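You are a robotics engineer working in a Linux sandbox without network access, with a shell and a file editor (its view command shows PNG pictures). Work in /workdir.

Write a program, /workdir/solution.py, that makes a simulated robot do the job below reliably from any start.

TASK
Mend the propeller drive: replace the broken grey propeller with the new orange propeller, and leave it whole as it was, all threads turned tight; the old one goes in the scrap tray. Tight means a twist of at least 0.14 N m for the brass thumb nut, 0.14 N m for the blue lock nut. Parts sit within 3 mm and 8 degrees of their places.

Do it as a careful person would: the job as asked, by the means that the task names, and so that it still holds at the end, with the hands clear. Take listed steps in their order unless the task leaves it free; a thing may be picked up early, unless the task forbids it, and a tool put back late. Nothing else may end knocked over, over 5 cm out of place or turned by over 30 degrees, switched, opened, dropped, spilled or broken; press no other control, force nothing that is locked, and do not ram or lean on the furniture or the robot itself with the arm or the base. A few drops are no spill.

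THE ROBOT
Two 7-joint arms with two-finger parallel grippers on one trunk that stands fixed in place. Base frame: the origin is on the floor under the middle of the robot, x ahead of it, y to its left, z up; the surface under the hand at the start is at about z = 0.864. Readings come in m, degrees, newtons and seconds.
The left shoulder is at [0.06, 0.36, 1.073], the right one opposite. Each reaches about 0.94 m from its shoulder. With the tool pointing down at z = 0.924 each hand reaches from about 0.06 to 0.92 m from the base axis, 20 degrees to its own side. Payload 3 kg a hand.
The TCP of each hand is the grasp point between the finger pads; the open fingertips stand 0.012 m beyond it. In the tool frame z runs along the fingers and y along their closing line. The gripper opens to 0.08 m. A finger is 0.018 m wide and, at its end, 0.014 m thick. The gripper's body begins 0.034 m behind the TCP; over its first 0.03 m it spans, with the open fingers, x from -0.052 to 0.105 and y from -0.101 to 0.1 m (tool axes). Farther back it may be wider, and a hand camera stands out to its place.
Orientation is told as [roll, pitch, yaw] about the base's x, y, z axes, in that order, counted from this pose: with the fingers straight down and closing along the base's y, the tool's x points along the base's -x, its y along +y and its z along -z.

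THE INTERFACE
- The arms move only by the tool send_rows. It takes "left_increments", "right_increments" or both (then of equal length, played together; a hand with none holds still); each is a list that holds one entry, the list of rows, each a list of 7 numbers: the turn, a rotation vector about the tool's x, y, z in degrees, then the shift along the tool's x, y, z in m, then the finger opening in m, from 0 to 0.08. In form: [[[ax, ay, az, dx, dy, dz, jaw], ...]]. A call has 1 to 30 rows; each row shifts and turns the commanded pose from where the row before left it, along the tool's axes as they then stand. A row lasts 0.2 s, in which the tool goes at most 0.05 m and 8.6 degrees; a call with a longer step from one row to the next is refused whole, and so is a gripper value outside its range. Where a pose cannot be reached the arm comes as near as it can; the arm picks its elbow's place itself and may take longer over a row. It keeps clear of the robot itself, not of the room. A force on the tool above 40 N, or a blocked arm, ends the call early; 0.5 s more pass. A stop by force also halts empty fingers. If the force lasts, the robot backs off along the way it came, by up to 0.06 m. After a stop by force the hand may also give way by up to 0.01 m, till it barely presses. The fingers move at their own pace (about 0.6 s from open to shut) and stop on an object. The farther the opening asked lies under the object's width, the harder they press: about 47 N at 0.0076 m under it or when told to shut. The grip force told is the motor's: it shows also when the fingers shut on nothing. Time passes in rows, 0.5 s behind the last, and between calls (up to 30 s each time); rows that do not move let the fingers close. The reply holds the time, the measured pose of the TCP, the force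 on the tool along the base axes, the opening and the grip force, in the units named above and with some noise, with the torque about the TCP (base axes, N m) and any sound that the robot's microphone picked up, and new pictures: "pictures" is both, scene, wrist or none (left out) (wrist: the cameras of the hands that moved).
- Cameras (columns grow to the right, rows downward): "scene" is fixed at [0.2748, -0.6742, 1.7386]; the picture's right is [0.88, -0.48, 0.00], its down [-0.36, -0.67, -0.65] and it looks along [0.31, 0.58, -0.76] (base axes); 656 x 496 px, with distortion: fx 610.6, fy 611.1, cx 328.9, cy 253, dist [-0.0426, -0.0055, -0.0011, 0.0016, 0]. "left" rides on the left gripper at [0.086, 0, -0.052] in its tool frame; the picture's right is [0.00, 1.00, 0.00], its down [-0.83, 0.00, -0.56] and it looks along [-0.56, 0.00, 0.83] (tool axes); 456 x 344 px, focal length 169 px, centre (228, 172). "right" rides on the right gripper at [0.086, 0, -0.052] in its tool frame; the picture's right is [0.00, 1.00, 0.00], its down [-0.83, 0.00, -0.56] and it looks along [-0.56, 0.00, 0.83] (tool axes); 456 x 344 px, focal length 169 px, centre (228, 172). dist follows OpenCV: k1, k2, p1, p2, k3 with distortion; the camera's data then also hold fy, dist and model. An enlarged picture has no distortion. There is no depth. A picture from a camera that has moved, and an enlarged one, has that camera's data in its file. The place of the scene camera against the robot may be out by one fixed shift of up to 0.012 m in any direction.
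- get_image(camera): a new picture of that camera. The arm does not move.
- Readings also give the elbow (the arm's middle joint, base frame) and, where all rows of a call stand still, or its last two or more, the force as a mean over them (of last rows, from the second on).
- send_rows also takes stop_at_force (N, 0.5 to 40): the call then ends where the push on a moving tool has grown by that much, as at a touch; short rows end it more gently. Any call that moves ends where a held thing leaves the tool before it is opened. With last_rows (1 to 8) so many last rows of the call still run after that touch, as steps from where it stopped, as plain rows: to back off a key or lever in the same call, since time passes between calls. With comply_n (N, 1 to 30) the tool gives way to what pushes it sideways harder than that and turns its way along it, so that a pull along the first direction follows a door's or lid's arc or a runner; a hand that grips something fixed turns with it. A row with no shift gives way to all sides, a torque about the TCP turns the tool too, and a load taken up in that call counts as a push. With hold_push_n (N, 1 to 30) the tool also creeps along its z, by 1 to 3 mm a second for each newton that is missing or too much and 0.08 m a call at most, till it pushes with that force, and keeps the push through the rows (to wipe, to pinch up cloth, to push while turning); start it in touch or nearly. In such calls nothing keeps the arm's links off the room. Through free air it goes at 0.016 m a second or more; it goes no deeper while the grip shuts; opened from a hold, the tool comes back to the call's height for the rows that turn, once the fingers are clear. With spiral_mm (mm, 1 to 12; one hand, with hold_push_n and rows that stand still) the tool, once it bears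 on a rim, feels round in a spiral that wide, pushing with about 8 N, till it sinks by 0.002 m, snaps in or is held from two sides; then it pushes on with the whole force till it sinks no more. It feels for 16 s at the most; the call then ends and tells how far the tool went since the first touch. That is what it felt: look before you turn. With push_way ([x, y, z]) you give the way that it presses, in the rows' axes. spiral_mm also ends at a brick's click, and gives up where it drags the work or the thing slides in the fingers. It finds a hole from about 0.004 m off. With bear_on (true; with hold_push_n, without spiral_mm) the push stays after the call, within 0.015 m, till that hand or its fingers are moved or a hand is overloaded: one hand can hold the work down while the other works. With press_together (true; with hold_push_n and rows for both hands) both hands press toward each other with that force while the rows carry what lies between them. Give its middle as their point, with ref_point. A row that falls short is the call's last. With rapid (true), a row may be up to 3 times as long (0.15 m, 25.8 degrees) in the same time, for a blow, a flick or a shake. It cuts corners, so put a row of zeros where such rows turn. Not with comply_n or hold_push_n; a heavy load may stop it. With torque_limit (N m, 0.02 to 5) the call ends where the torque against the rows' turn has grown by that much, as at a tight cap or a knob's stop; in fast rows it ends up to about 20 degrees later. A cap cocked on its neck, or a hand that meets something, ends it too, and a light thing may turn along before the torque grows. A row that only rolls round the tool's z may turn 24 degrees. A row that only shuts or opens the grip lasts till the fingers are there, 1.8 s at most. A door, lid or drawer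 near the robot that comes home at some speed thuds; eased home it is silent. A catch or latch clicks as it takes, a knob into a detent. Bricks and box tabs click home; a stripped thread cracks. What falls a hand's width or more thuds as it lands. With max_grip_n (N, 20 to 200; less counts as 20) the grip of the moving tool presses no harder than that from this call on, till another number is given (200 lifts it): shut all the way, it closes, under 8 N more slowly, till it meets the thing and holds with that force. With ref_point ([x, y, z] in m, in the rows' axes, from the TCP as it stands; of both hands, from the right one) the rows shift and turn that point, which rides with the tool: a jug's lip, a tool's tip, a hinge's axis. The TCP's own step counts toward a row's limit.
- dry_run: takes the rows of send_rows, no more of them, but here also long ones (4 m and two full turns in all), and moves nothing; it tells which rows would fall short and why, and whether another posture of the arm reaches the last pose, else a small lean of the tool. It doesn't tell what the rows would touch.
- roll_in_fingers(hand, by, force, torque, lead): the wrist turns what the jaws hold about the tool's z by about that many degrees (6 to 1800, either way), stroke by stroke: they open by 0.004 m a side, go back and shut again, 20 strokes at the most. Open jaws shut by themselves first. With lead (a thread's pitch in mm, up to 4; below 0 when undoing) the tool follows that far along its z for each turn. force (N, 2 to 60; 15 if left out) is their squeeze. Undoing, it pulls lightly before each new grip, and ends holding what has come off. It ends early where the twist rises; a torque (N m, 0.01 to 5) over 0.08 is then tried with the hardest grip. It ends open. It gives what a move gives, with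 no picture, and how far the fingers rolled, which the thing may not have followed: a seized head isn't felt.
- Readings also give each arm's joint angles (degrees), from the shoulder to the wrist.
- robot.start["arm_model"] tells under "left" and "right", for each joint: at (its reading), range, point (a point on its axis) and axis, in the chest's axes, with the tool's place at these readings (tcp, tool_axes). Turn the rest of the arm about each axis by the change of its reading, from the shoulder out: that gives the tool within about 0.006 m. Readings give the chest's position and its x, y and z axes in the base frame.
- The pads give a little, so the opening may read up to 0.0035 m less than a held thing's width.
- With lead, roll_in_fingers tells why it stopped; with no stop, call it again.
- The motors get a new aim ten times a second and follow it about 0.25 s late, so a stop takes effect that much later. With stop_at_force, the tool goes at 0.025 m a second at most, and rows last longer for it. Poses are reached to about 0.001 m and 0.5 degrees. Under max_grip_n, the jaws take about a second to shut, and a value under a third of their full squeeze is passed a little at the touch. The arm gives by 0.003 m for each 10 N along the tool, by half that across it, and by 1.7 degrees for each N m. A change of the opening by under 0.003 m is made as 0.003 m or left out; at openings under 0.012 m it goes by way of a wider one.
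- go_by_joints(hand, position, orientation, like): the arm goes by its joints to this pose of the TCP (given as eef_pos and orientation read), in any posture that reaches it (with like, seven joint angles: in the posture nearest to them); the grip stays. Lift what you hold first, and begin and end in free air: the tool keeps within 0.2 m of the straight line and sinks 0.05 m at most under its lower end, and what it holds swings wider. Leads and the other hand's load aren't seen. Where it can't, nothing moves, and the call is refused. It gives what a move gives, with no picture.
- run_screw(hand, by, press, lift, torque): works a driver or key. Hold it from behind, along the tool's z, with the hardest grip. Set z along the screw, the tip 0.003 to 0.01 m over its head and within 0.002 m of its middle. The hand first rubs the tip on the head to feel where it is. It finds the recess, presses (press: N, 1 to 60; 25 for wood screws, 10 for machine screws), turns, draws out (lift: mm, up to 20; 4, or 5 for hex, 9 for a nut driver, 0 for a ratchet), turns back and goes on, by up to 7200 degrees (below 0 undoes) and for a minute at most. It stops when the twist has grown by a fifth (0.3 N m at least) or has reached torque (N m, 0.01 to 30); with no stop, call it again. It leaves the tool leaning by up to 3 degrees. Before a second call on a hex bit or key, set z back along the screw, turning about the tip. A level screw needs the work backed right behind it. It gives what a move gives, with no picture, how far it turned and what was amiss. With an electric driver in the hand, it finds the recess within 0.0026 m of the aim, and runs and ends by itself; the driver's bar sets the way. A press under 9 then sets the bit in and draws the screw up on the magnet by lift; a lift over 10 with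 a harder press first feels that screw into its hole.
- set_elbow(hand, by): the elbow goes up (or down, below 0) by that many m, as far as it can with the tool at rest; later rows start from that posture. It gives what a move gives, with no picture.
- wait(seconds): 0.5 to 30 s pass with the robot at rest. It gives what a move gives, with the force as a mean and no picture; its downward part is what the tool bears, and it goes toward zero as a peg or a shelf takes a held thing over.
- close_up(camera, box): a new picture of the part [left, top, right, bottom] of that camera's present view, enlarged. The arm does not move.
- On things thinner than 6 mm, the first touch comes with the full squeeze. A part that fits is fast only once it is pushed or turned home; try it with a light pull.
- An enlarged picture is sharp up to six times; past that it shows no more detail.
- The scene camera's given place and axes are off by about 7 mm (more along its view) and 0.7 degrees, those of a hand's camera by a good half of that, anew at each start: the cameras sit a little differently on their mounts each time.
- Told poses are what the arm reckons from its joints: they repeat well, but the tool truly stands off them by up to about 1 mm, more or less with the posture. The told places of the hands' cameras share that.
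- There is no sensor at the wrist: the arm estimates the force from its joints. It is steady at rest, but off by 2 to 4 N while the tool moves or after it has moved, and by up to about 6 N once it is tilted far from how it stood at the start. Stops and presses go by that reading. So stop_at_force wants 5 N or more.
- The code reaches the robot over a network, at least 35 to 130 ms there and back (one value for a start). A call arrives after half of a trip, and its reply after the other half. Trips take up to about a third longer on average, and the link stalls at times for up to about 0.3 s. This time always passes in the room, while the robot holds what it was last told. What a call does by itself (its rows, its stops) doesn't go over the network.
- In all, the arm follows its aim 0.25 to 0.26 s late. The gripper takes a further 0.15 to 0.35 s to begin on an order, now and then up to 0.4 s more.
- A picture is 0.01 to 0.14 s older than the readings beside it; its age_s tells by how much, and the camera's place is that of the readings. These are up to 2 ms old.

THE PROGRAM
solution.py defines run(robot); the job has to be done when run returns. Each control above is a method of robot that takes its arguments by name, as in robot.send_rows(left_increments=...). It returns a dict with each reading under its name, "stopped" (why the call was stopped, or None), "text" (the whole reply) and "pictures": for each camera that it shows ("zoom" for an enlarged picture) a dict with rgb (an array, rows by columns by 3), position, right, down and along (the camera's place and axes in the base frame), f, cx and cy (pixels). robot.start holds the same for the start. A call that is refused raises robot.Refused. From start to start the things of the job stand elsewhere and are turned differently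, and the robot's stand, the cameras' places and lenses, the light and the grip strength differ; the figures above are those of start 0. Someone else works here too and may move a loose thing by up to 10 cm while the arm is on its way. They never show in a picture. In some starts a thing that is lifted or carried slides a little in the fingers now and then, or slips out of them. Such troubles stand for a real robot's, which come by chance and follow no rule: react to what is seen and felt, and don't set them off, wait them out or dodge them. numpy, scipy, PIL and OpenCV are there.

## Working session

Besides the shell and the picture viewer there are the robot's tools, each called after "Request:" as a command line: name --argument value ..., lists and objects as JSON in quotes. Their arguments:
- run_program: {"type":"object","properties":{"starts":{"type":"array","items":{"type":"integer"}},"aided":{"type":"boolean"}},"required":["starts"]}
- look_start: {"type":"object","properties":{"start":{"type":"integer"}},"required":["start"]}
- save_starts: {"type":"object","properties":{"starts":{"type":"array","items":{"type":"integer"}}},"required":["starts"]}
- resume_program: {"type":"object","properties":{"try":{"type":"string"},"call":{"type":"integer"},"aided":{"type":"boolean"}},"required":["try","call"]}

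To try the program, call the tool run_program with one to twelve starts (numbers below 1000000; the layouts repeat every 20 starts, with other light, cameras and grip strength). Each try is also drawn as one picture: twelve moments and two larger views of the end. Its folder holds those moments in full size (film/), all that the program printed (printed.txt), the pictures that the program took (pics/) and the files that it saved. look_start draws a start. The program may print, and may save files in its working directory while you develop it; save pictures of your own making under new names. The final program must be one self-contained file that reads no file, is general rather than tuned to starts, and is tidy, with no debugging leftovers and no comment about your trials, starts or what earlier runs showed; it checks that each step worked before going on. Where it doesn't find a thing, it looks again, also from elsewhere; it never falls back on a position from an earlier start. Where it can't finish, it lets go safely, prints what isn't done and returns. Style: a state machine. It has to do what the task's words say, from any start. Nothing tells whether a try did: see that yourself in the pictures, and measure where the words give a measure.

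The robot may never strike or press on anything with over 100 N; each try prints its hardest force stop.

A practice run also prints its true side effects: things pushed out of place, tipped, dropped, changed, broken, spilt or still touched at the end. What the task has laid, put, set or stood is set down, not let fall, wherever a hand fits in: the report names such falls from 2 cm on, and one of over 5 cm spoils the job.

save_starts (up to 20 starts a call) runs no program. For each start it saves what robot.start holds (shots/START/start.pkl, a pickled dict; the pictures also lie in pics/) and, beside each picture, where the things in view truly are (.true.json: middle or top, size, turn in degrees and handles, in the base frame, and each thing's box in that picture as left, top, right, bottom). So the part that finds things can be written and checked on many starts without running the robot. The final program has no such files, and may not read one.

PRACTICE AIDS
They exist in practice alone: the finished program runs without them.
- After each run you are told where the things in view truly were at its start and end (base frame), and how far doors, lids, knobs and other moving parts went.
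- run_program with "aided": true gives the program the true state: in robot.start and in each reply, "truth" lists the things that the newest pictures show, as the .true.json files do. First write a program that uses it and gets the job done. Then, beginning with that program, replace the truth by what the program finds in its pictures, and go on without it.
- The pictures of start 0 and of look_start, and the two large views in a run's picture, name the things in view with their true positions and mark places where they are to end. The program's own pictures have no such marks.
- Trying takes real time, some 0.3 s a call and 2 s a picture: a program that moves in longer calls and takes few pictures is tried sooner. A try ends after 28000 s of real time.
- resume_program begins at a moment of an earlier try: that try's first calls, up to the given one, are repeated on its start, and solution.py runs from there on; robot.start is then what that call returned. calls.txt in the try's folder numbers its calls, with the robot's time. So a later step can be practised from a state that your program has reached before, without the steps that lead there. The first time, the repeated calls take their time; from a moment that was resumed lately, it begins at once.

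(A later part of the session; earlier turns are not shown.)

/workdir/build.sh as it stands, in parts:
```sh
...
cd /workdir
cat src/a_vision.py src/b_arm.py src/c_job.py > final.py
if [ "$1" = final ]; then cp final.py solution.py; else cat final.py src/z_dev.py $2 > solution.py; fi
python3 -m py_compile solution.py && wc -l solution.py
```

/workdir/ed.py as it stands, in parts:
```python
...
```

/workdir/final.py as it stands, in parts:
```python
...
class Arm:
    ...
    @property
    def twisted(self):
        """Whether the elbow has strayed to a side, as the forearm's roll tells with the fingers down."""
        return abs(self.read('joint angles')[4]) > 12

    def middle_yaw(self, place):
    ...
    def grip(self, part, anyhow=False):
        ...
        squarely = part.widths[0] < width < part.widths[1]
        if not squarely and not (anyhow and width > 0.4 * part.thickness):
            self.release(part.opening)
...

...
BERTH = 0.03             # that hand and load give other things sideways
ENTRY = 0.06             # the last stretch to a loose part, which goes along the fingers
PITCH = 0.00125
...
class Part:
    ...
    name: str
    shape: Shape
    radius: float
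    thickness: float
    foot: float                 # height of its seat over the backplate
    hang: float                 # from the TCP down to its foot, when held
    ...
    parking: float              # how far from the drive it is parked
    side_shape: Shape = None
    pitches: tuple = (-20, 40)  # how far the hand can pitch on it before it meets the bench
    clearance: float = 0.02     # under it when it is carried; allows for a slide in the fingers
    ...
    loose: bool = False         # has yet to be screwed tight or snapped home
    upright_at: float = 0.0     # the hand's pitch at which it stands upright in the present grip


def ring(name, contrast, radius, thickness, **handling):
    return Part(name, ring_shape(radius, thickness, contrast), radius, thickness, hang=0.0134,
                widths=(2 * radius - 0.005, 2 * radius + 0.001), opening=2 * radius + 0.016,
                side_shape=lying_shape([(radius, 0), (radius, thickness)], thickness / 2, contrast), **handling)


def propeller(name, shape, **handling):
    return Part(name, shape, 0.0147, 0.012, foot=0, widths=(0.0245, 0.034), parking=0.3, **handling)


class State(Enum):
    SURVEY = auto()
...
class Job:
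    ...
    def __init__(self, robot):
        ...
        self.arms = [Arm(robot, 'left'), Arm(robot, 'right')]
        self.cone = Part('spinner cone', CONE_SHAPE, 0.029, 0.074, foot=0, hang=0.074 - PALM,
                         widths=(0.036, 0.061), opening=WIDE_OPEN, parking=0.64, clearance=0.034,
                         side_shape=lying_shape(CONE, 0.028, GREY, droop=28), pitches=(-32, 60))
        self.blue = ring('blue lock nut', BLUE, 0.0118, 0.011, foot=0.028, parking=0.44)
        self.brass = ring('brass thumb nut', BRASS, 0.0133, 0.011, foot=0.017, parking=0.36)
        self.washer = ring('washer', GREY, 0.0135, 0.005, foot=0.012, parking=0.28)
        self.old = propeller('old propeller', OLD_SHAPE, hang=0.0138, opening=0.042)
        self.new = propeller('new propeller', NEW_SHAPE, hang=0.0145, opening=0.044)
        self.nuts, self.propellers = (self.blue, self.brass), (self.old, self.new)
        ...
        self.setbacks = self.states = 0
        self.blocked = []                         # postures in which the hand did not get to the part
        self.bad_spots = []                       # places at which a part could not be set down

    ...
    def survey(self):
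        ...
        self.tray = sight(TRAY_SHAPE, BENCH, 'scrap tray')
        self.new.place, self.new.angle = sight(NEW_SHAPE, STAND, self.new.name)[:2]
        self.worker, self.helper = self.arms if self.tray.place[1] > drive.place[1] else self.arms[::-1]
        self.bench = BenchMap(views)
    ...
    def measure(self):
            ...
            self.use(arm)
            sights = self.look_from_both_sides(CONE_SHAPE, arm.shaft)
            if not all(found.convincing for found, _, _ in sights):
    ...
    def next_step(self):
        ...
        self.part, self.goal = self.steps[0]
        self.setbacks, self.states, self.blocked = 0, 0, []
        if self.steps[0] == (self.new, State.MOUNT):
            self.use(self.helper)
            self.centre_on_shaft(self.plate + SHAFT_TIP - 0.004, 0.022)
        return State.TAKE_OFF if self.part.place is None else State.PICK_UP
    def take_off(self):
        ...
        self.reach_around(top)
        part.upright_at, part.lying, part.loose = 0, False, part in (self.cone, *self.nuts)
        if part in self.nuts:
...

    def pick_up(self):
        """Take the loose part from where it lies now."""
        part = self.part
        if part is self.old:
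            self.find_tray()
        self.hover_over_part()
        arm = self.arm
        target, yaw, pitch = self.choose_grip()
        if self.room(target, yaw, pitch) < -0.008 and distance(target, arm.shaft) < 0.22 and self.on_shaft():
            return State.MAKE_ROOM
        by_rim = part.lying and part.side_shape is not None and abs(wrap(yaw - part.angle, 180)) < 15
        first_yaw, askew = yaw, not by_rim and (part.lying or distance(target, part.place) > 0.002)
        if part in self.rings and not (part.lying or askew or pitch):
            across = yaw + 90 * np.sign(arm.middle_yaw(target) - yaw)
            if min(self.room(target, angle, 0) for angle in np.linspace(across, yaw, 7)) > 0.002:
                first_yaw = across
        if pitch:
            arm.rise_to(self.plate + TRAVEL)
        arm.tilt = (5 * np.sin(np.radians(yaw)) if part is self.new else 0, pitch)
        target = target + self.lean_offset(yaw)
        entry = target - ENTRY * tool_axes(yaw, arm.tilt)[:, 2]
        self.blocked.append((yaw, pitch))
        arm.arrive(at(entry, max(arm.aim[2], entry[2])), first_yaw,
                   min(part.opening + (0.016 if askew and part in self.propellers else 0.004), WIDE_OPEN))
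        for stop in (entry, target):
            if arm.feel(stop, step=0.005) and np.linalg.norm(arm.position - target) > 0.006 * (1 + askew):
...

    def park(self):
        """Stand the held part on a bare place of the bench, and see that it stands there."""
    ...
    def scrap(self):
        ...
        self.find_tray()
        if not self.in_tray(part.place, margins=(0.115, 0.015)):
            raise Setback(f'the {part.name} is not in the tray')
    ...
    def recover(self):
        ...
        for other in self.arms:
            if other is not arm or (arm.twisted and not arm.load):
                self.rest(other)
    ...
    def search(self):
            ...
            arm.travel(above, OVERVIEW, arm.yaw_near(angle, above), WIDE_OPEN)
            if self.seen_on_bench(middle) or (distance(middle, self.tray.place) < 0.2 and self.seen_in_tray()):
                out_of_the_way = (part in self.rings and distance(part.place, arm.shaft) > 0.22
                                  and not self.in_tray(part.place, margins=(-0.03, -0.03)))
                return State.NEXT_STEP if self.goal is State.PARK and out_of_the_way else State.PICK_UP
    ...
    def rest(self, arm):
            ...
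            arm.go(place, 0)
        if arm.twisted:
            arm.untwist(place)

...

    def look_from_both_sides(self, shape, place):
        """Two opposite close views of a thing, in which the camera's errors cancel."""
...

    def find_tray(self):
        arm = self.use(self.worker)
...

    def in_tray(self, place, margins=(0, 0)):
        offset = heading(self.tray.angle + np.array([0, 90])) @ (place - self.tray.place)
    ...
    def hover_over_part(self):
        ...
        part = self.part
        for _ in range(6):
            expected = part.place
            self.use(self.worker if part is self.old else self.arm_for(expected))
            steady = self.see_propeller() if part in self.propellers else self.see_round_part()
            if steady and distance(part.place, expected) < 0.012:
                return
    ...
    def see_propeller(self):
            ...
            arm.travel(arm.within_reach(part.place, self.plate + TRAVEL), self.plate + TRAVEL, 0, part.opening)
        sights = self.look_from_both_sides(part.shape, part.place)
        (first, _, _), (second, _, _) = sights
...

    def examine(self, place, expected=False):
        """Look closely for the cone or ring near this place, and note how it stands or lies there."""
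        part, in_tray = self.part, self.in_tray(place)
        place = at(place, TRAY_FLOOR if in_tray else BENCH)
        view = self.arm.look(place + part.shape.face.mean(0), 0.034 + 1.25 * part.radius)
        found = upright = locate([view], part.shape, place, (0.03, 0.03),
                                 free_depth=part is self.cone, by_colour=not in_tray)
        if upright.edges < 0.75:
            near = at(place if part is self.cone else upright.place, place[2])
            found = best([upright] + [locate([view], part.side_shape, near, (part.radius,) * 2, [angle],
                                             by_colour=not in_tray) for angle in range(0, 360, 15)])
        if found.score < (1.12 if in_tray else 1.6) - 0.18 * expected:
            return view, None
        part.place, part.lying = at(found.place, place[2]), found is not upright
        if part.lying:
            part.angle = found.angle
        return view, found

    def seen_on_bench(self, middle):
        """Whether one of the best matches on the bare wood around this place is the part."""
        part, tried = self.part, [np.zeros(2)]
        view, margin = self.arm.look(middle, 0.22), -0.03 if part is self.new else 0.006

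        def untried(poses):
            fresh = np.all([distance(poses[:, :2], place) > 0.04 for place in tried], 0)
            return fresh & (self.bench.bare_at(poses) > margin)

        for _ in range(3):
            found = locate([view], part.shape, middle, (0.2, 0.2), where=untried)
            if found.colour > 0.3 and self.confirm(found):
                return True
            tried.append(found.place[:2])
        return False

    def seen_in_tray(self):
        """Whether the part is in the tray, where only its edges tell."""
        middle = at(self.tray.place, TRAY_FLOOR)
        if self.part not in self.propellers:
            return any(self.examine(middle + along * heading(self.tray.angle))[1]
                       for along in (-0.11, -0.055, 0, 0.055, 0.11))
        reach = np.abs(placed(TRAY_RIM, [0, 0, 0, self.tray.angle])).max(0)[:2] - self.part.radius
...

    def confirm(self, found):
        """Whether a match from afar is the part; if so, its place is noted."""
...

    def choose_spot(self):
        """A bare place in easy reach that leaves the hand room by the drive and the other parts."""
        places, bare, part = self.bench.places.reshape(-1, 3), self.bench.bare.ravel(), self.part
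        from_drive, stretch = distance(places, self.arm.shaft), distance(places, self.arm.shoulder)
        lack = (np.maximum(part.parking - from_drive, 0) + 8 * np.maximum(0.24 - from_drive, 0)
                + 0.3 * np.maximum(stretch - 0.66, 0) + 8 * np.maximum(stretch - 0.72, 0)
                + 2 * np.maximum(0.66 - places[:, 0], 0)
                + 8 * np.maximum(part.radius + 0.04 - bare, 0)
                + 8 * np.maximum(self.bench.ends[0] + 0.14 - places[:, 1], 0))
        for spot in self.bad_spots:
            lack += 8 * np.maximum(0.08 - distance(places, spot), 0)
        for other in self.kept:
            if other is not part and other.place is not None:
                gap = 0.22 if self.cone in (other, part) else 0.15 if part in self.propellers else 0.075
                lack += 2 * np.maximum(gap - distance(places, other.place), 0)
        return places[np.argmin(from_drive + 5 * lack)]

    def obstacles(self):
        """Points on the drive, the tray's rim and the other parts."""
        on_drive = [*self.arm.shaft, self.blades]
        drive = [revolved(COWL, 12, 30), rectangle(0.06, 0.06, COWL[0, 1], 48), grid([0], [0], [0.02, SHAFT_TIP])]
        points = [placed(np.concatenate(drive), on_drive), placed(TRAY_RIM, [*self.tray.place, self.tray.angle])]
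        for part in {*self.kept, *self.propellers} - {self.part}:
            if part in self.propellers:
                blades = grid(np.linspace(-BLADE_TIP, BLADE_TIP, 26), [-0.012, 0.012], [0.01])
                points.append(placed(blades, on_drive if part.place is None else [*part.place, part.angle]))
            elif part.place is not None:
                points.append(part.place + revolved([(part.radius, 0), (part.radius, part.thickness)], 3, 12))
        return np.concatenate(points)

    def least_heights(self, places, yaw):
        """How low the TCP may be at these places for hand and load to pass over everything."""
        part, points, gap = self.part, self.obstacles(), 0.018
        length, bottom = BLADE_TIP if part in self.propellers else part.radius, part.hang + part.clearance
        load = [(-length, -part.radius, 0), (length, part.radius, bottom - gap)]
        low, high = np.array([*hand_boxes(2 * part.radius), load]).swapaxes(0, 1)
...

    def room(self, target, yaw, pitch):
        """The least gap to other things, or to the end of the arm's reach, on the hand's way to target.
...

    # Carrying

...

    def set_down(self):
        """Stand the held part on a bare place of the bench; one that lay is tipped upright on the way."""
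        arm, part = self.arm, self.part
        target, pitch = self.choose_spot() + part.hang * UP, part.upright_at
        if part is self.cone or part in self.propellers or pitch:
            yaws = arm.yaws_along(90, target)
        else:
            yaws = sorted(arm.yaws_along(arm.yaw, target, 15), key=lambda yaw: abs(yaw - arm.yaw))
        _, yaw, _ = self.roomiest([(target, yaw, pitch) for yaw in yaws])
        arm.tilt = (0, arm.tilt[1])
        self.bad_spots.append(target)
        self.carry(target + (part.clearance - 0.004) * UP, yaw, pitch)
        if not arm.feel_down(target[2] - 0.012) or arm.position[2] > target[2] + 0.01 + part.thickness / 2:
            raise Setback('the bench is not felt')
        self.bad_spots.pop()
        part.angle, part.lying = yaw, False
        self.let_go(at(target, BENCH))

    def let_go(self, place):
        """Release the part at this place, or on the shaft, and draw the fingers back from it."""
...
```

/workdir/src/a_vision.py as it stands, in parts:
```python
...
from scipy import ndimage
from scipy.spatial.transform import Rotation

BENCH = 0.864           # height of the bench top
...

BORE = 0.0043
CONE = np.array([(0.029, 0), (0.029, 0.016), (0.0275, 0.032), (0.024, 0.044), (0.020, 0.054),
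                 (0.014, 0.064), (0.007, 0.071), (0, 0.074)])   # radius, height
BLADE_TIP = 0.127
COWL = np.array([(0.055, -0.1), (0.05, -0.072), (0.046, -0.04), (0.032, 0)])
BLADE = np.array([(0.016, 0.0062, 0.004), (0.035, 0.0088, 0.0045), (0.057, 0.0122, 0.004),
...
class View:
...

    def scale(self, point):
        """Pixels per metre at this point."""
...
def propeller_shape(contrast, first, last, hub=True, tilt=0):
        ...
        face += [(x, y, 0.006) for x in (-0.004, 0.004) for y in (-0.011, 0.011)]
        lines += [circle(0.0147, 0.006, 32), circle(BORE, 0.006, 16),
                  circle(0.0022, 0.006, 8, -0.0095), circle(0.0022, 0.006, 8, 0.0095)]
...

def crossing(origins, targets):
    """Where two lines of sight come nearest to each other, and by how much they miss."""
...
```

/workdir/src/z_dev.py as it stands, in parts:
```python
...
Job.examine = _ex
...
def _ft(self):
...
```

View /workdir/v.png

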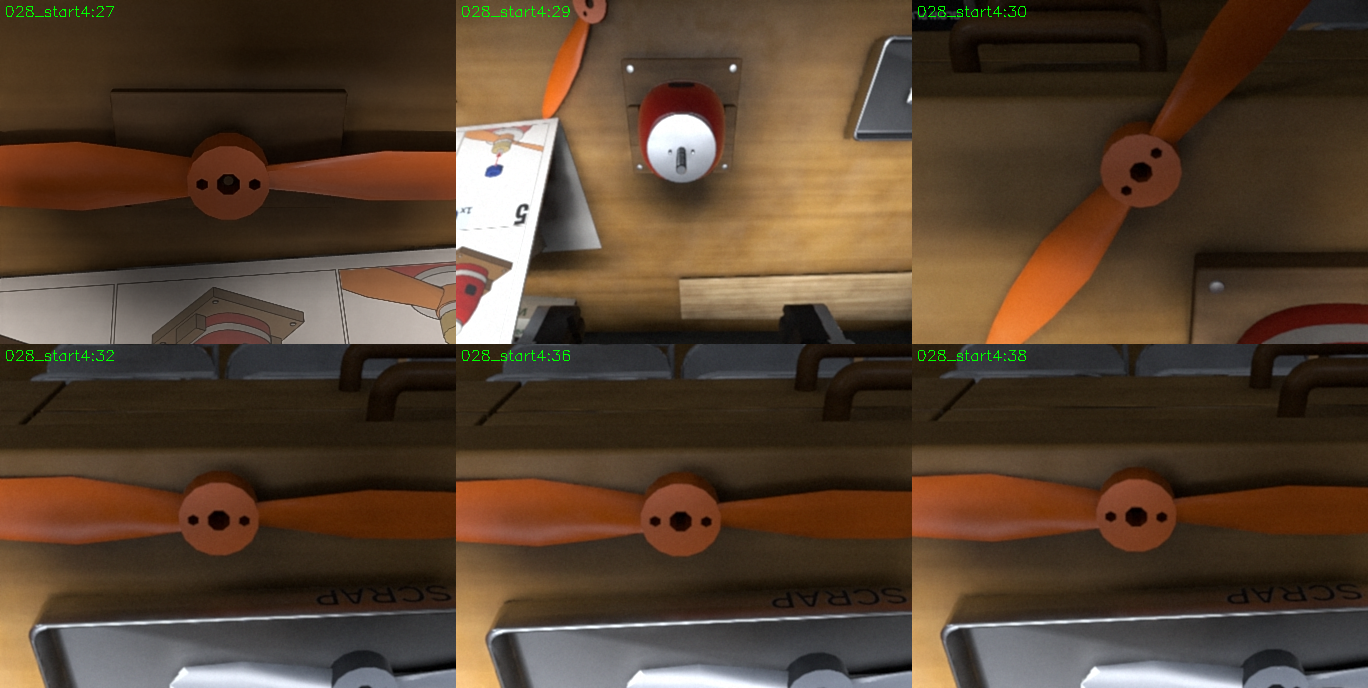

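```bash
cd /workdir && cat > e.py <<'E'
from ed import *
C='src/c_job.py'
sub('src/a_vision.py', [("from scipy.spatial.transform import Rotation\n", "from scipy.spatial import KDTree\nfrom scipy.spatial.transform import Rotation\n"),
("""    def scale(self, point):""", """    def clear_of(self, points, places):
        \"\"\"Which of these places, all at one height, are seen clear of the things at these points.\"\"\"
        rays = points - self.origin
        shadows = self.origin + rays * (places[0, 2] - self.origin[2]) / np.minimum(rays[:, 2:], -0.01)
        return KDTree(shadows).query(places)[0] > 0.009

    def scale(self, point):""")])
sub('src/b_arm.py', [
("width > 0.4 * part.thickness", "width > 0.7 * part.thickness"),
("""    def twisted(self):
        \"\"\"Whether the elbow has strayed to a side, as the forearm's roll tells with the fingers down.\"\"\"
        return abs(self.read('joint angles')[4]) > 12
""", """    def twist(self):
        \"\"\"How far the elbow has strayed to a side, as the forearm's roll tells with the fingers down.\"\"\"
        return abs(self.read('joint angles')[4])
""")])
sub(C, [
("    shape: Shape\n    radius: float\n", "    shape: Shape\n    side_shape: Shape           # as it looks on its side, or askew\n    radius: float\n"),
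("    side_shape: Shape = None\n", "    blades: float = 0.0         # how far they reach beyond the radius\n"),
("""    upright_at: float = 0.0     # the hand's pitch at which it stands upright in the present grip
""", """    upright_at: float = 0.0     # the hand's pitch at which it stands upright in the present grip
    held_at: float = 0.0        # how far ahead of its middle the fingers have it
"""),
("""    return Part(name, ring_shape(radius, thickness, contrast), radius, thickness, hang=0.0134,
                widths=(2 * radius - 0.005, 2 * radius + 0.001), opening=2 * radius + 0.016,
                side_shape=lying_shape([(radius, 0), (radius, thickness)], thickness / 2, contrast), **handling)
""", """    on_edge = lying_shape([(radius, 0), (radius, thickness)], thickness / 2, contrast)
    return Part(name, ring_shape(radius, thickness, contrast), on_edge, radius, thickness, hang=0.0134,
                widths=(2 * radius - 0.005, 2 * radius + 0.001), opening=2 * radius + 0.016, **handling)
"""),
("""def propeller(name, shape, **handling):
    return Part(name, shape, 0.0147, 0.012, foot=0, widths=(0.0245, 0.034), parking=0.3, **handling)
""", """def propeller(name, contrast, stations, **handling):
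    level, askew = (propeller_shape(contrast, 0, stations, tilt=tilt) for tilt in (0, 20))
    return Part(name, level, askew, HUB, 0.012, foot=0, widths=(0.0245, 0.034), parking=0.2,
                blades=BLADE_TIP - HUB, **handling)
"""),
("""        self.cone = Part('spinner cone', CONE_SHAPE, 0.029, 0.074, foot=0, hang=0.074 - PALM,
                         widths=(0.036, 0.061), opening=WIDE_OPEN, parking=0.64, clearance=0.034,
                         side_shape=lying_shape(CONE, 0.028, GREY, droop=28), pitches=(-32, 60))
""", """        self.cone = Part('spinner cone', CONE_SHAPE, lying_shape(CONE, 0.028, GREY, droop=28), 0.029, 0.074,
                         foot=0, hang=0.074 - PALM, widths=(0.036, 0.061), opening=WIDE_OPEN, parking=0.64,
                         pitches=(-32, 60), clearance=0.034)
"""),
("'old propeller', OLD_SHAPE,", "'old propeller', GREY, 3,"),
("'new propeller', NEW_SHAPE,", "'new propeller', ORANGE, 5,"),
("""        self.new.place, self.new.angle = sight(NEW_SHAPE, STAND, self.new.name)[:2]
""", """        self.new.place, self.new.angle = sight(self.new.shape, STAND, self.new.name)[:2]
        self.bad_spots = [self.new.place]
"""),
("# places at which a part could not be set down", "# the stand, and where a part could not be set down"),
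("sights = self.look_from_both_sides(CONE_SHAPE, arm.shaft)", "sights = self.look_from_both_sides(self.cone, arm.shaft)"),
("""        self.setbacks, self.states, self.blocked = 0, 0, []
""", """        self.setbacks, self.states, self.blocked = 0, 0, []
        if self.arm.twist > 30:
            self.rest(self.arm)
"""),
("part.upright_at, part.lying, part.loose = 0, False, part in (self.cone, *self.nuts)",
 "part.upright_at, part.held_at, part.lying, part.loose = 0, 0, False, part in (self.cone, *self.nuts)"),
("(arm.twisted and not arm.load)", "(arm.twist > 12 and not arm.load)"),
("        if arm.twisted:\n", "        if arm.twist > 12:\n"),
("""            if self.seen_on_bench(middle) or (distance(middle, self.tray.place) < 0.2 and self.seen_in_tray()):
""", """            if self.seen_on_bench(middle) or (distance(middle, self.tray.place) < 0.25 and self.seen_in_tray()):
"""),
])
sub('src/a_vision.py', [("BORE = 0.0043\n", "BORE, HUB = 0.0043, 0.0147   # radii\n"), ("circle(0.0147, 0.006, 32)", "circle(HUB, 0.006, 32)")])
between(C, "    def pick_up(self):", "    def park(self):", '''    def pick_up(self):
        """Take the loose part from where it lies now; unless it is held well, it is set down again."""
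        part = self.part
        if part is self.old:
            self.find_tray()
        self.hover_over_part()
        arm, grip = self.arm, self.choose_grip()
        if self.room(grip) < -0.008 and distance(grip.place, arm.shaft) < 0.22 and self.on_shaft():
            return State.MAKE_ROOM
        part.upright_at, part.held_at = grip.pitch, (grip.place - part.place) @ heading(grip.yaw)
        turn = abs(wrap(grip.yaw - part.angle))
        if part.lying and part in self.kept and abs(turn - 90) > 75:
            part.upright_at = part.pitches[int(turn > 90 if part is self.cone else grip.pitch <= 0)]
        part.lying |= bool(grip.pitch) or abs(part.held_at) > 0.002
        self.blocked.append(grip)
        self.reach_for(grip)
        if not part.lying:
            self.blocked.pop()
        part.lying |= not arm.grip(part, anyhow=part.lying or part in self.propellers)
        self.blocked = []
        arm.back_off(ENTRY if grip.pitch else 0.025, step=0.007)
        arm.tilt = (0.7 * arm.tilt[0], grip.pitch)
        return State.PARK if part.lying else self.goal

''')
between(C, "    def look_from_both_sides(", "    def find_tray(self):", '''    def look_from_both_sides(self, part, place):
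        """Two opposite close views of a part, in which the camera's errors cancel."""
        arm, sights = self.arm, []
        above = arm.within_reach(place, place[2] + 0.13)
        arm.travel(above, above[2], 0)
        for yaw in (0, -180 * arm.sign):
            if yaw:
                arm.arrive(above, yaw)
            view = arm.look(place + part.shape.face.mean(0), 0.062)
            options = dict(reach=(0.024, 0.024), free_depth=True, by_colour=not self.in_tray(place, -0.05))
            found = locate([view], part.shape, place, **options)
            if part.blades and found.edges < 0.5:
                found = best([found, locate([view], part.side_shape, place, angles=np.arange(0, 360, 4), **options)])
            sights.append((found, view, arm.axes))
        return sights

''')
sub(C, [
("    def in_tray(self, place, margins=(0, 0)):", "    def in_tray(self, place, margins=0):"),
("margins=(-0.03, -0.03))", "-0.03)"),
("self.in_tray(part.place, margins=(0.115, 0.015))", "self.in_tray(part.place, (0.115, 0.015))"),
("sights = self.look_from_both_sides(part.shape, part.place)", "sights = self.look_from_both_sides(part, part.place)"),
("""        for _ in range(6):
            expected = part.place
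""", """        for leeway in (0.012, 0.012, 0.012, 0.02, 0.02, 0.02):
            expected = part.place
"""),
("distance(part.place, expected) < 0.012:", "distance(part.place, expected) < leeway:"),
])
between(C, "    def examine(self, place", "    def confirm(self, found):", '''    def examine(self, place, expected=False):
        """Look closely for the cone or ring near this place, and note how it stands or lies there."""
        part, on_wood, others = self.part, not self.in_tray(place), self.obstacles()
        place = at(place, BENCH if on_wood else TRAY_FLOOR)
        middle = part.shape.face.mean(0)
        view = self.arm.look(place + middle, 0.034 + 1.25 * part.radius)

        def match(shape, near, reach, **options):
            return locate([view], shape, near, (reach, reach), **options,
                          where=lambda poses: view.clear_of(others, poses[:, :3] + middle))

        found = upright = best(match(part.shape, place, 0.03, free_depth=part is self.cone, by_colour=by_colour)
                               for by_colour in {on_wood, False})
        if upright.edges < 0.75:
            near = at(place if part is self.cone else upright.place, place[2])
            lying = best(match(part.side_shape, near, part.radius, angles=[angle], by_colour=on_wood)
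                         for angle in range(0, 360, 15))
            if stands_out(view, part.side_shape, lying, 2 * part.radius):
                found = best([upright, lying])
        if found.score < 1.6 - 0.18 * expected:
            return view, None
        part.place, part.lying = at(found.place, place[2]), found is not upright
        if part.lying:
            part.angle = found.angle
        return view, found

    def seen_on_bench(self, middle):
        """Whether one of the best matches on the bare wood around this place is the part."""
        part, tried, others = self.part, [np.zeros(2)], self.obstacles()
        view, margin = self.arm.look(middle, 0.22), -0.03 if part is self.new else 0.006

        def untried(poses):
            fresh = np.all([distance(poses[:, :2], place) > 0.04 for place in tried], 0)
            return fresh & (self.bench.bare_at(poses) > margin) & view.clear_of(others, poses[:, :3] + 0.008 * UP)

        for _ in range(3):
            found = locate([view], part.shape, middle, (0.2, 0.2), where=untried)
            if found.colour > 0.25 and self.confirm(found):
                return True
            tried.append(found.place[:2])
        return False

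    def seen_in_tray(self):
        """Whether the part is in the tray or on its rim, where only its edges tell."""
        part, middle = self.part, at(self.tray.place, TRAY_FLOOR)
        if not part.blades:
            return any(self.examine(middle + along * heading(self.tray.angle))[1]
                       for along in (-0.11, -0.055, 0, 0.055, 0.11))
        view, angles = self.arm.look(middle, 0.19), self.tray.angle + np.arange(-24, 25, 4)
        reach = np.abs(placed(TRAY_RIM * (1.4, 0.8, 1), [0, 0, 0, self.tray.angle])).max(0)[:2]
        poses = [(part.shape, 0, 0), (part.side_shape, 0.012, 0), (part.side_shape, 0.012, 180)]
        return self.confirm(best(locate([view], shape, middle + rise * UP, reach, angles + turn, by_colour=False)
                                 for shape, rise, turn in poses))

''')
sub('src/a_vision.py', [("def crossing(origins", '''def stands_out(view, shape, found, width):
    """Whether a match ends at its sides, unlike one with a long line in the picture."""
    beside = np.array([[*found.place + side * width * heading(found.angle + 90), found.angle] for side in (-1, 1)])
    return shape.edge_match(view, beside, 0.32 * shape.step * view.scale(found.place)).max() < 0.5 * found.edges


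def crossing(origins''')])
between(C, "    def choose_spot(self):", "    def obstacles(self):", '''    def choose_spot(self):
        """The grip in which to set the held part down: on bare wood, in easy reach, with room around it."""
        arm, part, places = self.arm, self.part, self.bench.places[::2, ::2].reshape(-1, 3)
        from_drive, stretch = distance(places, arm.shaft), distance(places, arm.shoulder)
        lack = (np.maximum(part.parking - from_drive, 0) + 8 * np.maximum(0.18 - from_drive, 0)
                + 0.3 * np.maximum(stretch - 0.66, 0) + 8 * np.maximum(stretch - 0.74, 0)
                + 2 * np.maximum(0.66 - places[:, 0], 0)
                + 8 * np.maximum(part.radius + 0.04 - self.bench.bare_at(places), 0)
                + 8 * np.maximum(self.bench.ends[0] + 0.14 - places[:, 1], 0))
        for other in self.kept:
            if other is not part and other.place is not None:
                lack += 2 * np.maximum((0.22 if self.cone in (other, part) else 0.075) - distance(places, other.place), 0)
        others, grips = KDTree(self.obstacles()[:, :2]), []
        for place in places[np.argsort(from_drive + 5 * lack)[:400]]:
            if part in self.rings and not part.upright_at:
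                yaws = sorted(arm.yaws_along(arm.yaw, place, 15), key=lambda yaw: abs(yaw - arm.yaw))
            else:
                yaws = arm.yaws_along(90, place) + arm.yaws_along(0, place)
            for yaw in yaws:
                spine = place + np.linspace(-part.blades, part.blades, 11)[:, None] * heading(yaw)
                free = [self.bench.bare_at(spine), others.query(spine[:, :2])[0],
                        *(distance(spine, spot) - 0.05 for spot in self.bad_spots)]
                if np.min(free) > part.radius + 0.015:
                    grips.append(Grip(place + part.hang * UP + part.held_at * heading(yaw), yaw, part.upright_at))
                    if self.room(grips[-1]) >= ROOMY:
                        return grips[-1]
        if not grips:
            raise Setback(f'there is no free place for the {part.name}')
        return max(grips, key=self.room)

''')
sub(C, [
("""        drive = [revolved(COWL, 12, 30), rectangle(0.06, 0.06, COWL[0, 1], 48), grid([0], [0], [0.02, SHAFT_TIP])]
""", """        drive = [revolved(COWL, 18, 30), rectangle(0.06, 0.06, COWL[0, 1], 48), grid([0], [0], [0.02, SHAFT_TIP])]
"""),
("np.linspace(-BLADE_TIP, BLADE_TIP, 26), [-0.012, 0.012], [0.01])", "np.linspace(-BLADE_TIP, BLADE_TIP, 26), [-0.012, 0, 0.012], [0.01])"),
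("revolved([(part.radius, 0), (part.radius, part.thickness)], 3, 12))", "revolved([(part.radius, 0), (part.radius, part.thickness), (0, part.thickness)], 6, 12))"),
("""        length, bottom = BLADE_TIP if part in self.propellers else part.radius, part.hang + part.clearance
""", """        length, bottom = part.radius + part.blades + abs(part.held_at), part.hang + part.clearance
        bottom += 0.5 * part.blades * part.lying
"""),
("ENTRY = 0.06 ", "ROOMY = 0.005            # a gap by the hand that is wide enough\nENTRY = 0.06 "),
("""class State(Enum):""", '''class Grip(NamedTuple):
    """A pose of the hand on a part."""
    place: np.ndarray
    yaw: float
    pitch: float = 0.0


class State(Enum):'''),
("# postures in which the hand did not get to the part", "# grips in which the hand did not get the part"),
])
sub('src/a_vision.py', [("COWL = np.array([(0.055, -0.1), (0.05, -0.072), (0.046, -0.04), (0.032, 0)])", "COWL = np.array([(0.055, -0.1), (0.05, -0.072), (0.046, -0.04), (0.032, 0), (0, 0)])")])
between(C, "    def room(self, target, yaw, pitch):", "    # Carrying", '''    def room(self, grip):
        """The least gap to other things, or to the end of the arm's reach, on the hand's way to this grip.

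        It counts as smaller for each time that a grip like this has failed.
        """
        axes, boxes = tool_axes(grip.yaw, (0, grip.pitch)), hand_boxes(self.part.opening)
        entry = grip.place - ENTRY * axes[:, 2]
        way = polyline([grip.place, entry, at(entry, max(entry[2], BENCH + 0.16))], 10)
        local = ((self.obstacles() - way[:, None]) @ axes)[:, :, None]
        gap = np.maximum(boxes[:, 0] - local, local - boxes[:, 1]).max(3).min()
        stretch = np.linalg.norm(way - WRIST * axes[:, 2] - self.arm.shoulder, axis=1).max()
        failures = sum(abs(wrap(grip.yaw - tried.yaw)) < 35 and grip.pitch == tried.pitch
                       and distance(grip.place, tried.place) < 0.02 for tried in self.blocked)
        return min(gap, REACH + 0.006 - stretch, ROOMY) - 0.012 * failures

    def choose_grip(self):
        """The best grip on the loose part of those that leave room. The hand leans over a lying one's top."""
        arm, part = self.arm, self.part
        place, yaws = part.place + part.hang * UP, arm.yaws_along(part.angle, part.place)
        if part.lying and not part.blades:
            place = part.place + (part.side_shape.face[:, 2].mean() + 0.005) * UP
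            grips = [Grip(place, yaw, part.pitches[int(abs(wrap(yaw - part.angle)) < 90)]) for yaw in yaws]
            for turn in (0,) if part is self.cone else (0, 90, 70, 110, 50, 130):
                grips += [Grip(place, yaw, pitch) for pitch in (0, *part.pitches)
                          for yaw in arm.yaws_along(part.angle + turn, place)]
        elif part is self.cone:
            grips = [Grip(place + 0.004 * UP, yaw) for yaw in yaws]
        else:
            yaws = yaws if part.blades else arm.yaws_along(self.blades, place, 15)
            yaws.sort(key=lambda yaw: abs(yaw - arm.yaw_along(self.blades, arm.shaft)))
            shifts = (0, 0.04, -0.04) if part.blades else (0,)
            grips = [Grip(place + shift * heading(yaw) + 0.0015 * UP * (pitch != 0), yaw, pitch)
                     for pitch in (0, -18, 20, 40) for shift in shifts for yaw in yaws]
        grip = max(grips, key=lambda grip: self.room(grip) - 0.004 * (distance(grip.place, place) > 0))
        if part is self.cone or self.room(grip) > -0.002:
            return grip
        nudges = 0.5 * part.thickness * heading(grip.yaw + np.array([0, 180]) + 90 * bool(part.blades))
        return max([grip, *(grip._replace(place=grip.place + nudge) for nudge in nudges)], key=self.room)

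    def reach_for(self, grip):
        """Bring the open fingers gently around the loose part. A ring is centred crosswise first."""
        arm, part, yaw = self.arm, self.part, grip.yaw
        if part in self.rings and not part.lying:
            across = yaw + 90 * np.sign(arm.middle_yaw(grip.place) - yaw)
            if min(self.room(Grip(grip.place, angle)) for angle in np.linspace(across, yaw, 7)) > 0.002:
                yaw = across
        if grip.pitch:
            arm.rise_to(self.plate + TRAVEL)
        arm.tilt = (5 * np.sin(np.radians(yaw)) if part is self.new else 0, grip.pitch)
        target = grip.place + self.lean_offset(grip.yaw)
        entry = target - ENTRY * tool_axes(grip.yaw, arm.tilt)[:, 2]
        arm.arrive(at(entry, max(arm.aim[2], entry[2])), yaw, min(part.opening + 0.004, WIDE_OPEN))
        for stop in (entry, target):
            if arm.feel(stop, step=0.005) and np.linalg.norm(arm.position - target) > 0.006 + 0.004 * part.lying:
                raise Setback(f'the hand met something on its way to the {part.name}')
        if yaw != grip.yaw:
            arm.squeeze(20)
            arm.release(part.opening)
            arm.turn_to(grip.yaw)
        if part is self.cone and not part.lying:
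            arm.feel_down(target[2] - 0.010)

''')
between(C, "    def set_down(self):", "    def let_go(self", '''    def set_down(self):
        """Stand the held part on a bare place of the bench; one that lay is tipped upright on the way."""
        arm, part = self.arm, self.part
        place, yaw, pitch = self.choose_spot()
        arm.tilt = (0, arm.tilt[1])
        try:
            self.carry(place + (part.clearance - 0.004 + 0.5 * part.blades * part.lying) * UP, yaw, pitch)
            if not arm.feel_down(place[2] - 0.012) or arm.position[2] > place[2] + 0.01 + part.thickness / 2:
                raise Setback('the bench is not felt')
        except Setback:
            self.bad_spots += [place] if arm.load else []
            raise
        part.angle, part.lying = yaw, False
        self.let_go(at(place - part.held_at * heading(yaw), BENCH))

''')
sub('src/z_dev.py', [("""_roomiest = Job.roomiest
def _rm(self, grips):
    r = _roomiest(self, grips); log('     POSTURE', np.round(r[0], 3), np.round(r[1:]), 'room %.3f' % self.room(*r)); return r
Job.roomiest = _rm
""", """def _logged(name):
    f = getattr(Job, name)
    def g(self):
        r = f(self); log('     POSTURE', np.round(r[0], 3), np.round(r[1:]), 'room %.3f' % self.room(r)); return r
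    setattr(Job, name, g)
_logged('choose_grip'); _logged('choose_spot')
"""),
("'loose', 'upright_at')", "'loose', 'upright_at', 'held_at')"),
("    if isinstance(v, Found):", "    if isinstance(v, Grip): return ('@grip', [_enc(job, x) for x in v])\n    if isinstance(v, Found):"),
("    if t == '@found':", "    if t == '@grip': return Grip(*[_dec(job, x) for x in v[1]])\n    if t == '@found':"),
("if shape.turn_step == 4:", "if shape.faint:"),
("['ring%s' % (shape.contrast,)]", "['prop' if shape.turn_step else 'ring']"),
])
E
cp final.py tmp/final_t11.py; python3 e.py && ./build.sh dev && cat /tmp/bash_jobs.1000/45c2bf0612b1/stdout
```

```text
1614 solution.py
2063
```

```bash
cd /workdir; ls; cat /tmp/bash_jobs.1000/45c2bf0612b1/rc 2>/dev/null; ps aux | grep t11 | head; ls -la tmp/t11.pkl; wc -l src/*.py; cat build.sh
```

```text
__pycache__
build.sh
crop.py
dev.py
drops.py
e.py
e1.py
e2.py
ed.py
final.py
lib0.py
log.txt
mkx.py
mont.py
old
pics
pm.py
pm2.py
runs
shots
show.sh
slips.py
solution.py
src
start0
t10.py
t11.py
t2.py
t3.py
t4.py
t5.py
t6.py
t7.py
t8.py
t9.py
t_cone.py
t_vis.py
tmp
v.png
x1.py
agent     7997  0.0  0.0   4320  2696 ?        S    04:42   0:00 grep t11
  371 src/a_vision.py
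  244 src/b_arm.py
  870 src/c_job.py
   33 src/z_cone.py
  129 src/z_dev.py
   26 src/z_drop.py
 1673 total
#!/bin/bash
cd /workdir
cat src/a_vision.py src/b_arm.py src/c_job.py > final.py
if [ "$1" = final ]; then cp final.py solution.py; else cat final.py src/z_dev.py $2 > solution.py; fi
python3 -m py_compile solution.py && wc -l solution.pyls: cannot access 'tmp/t11.pkl': No such file or directory
```

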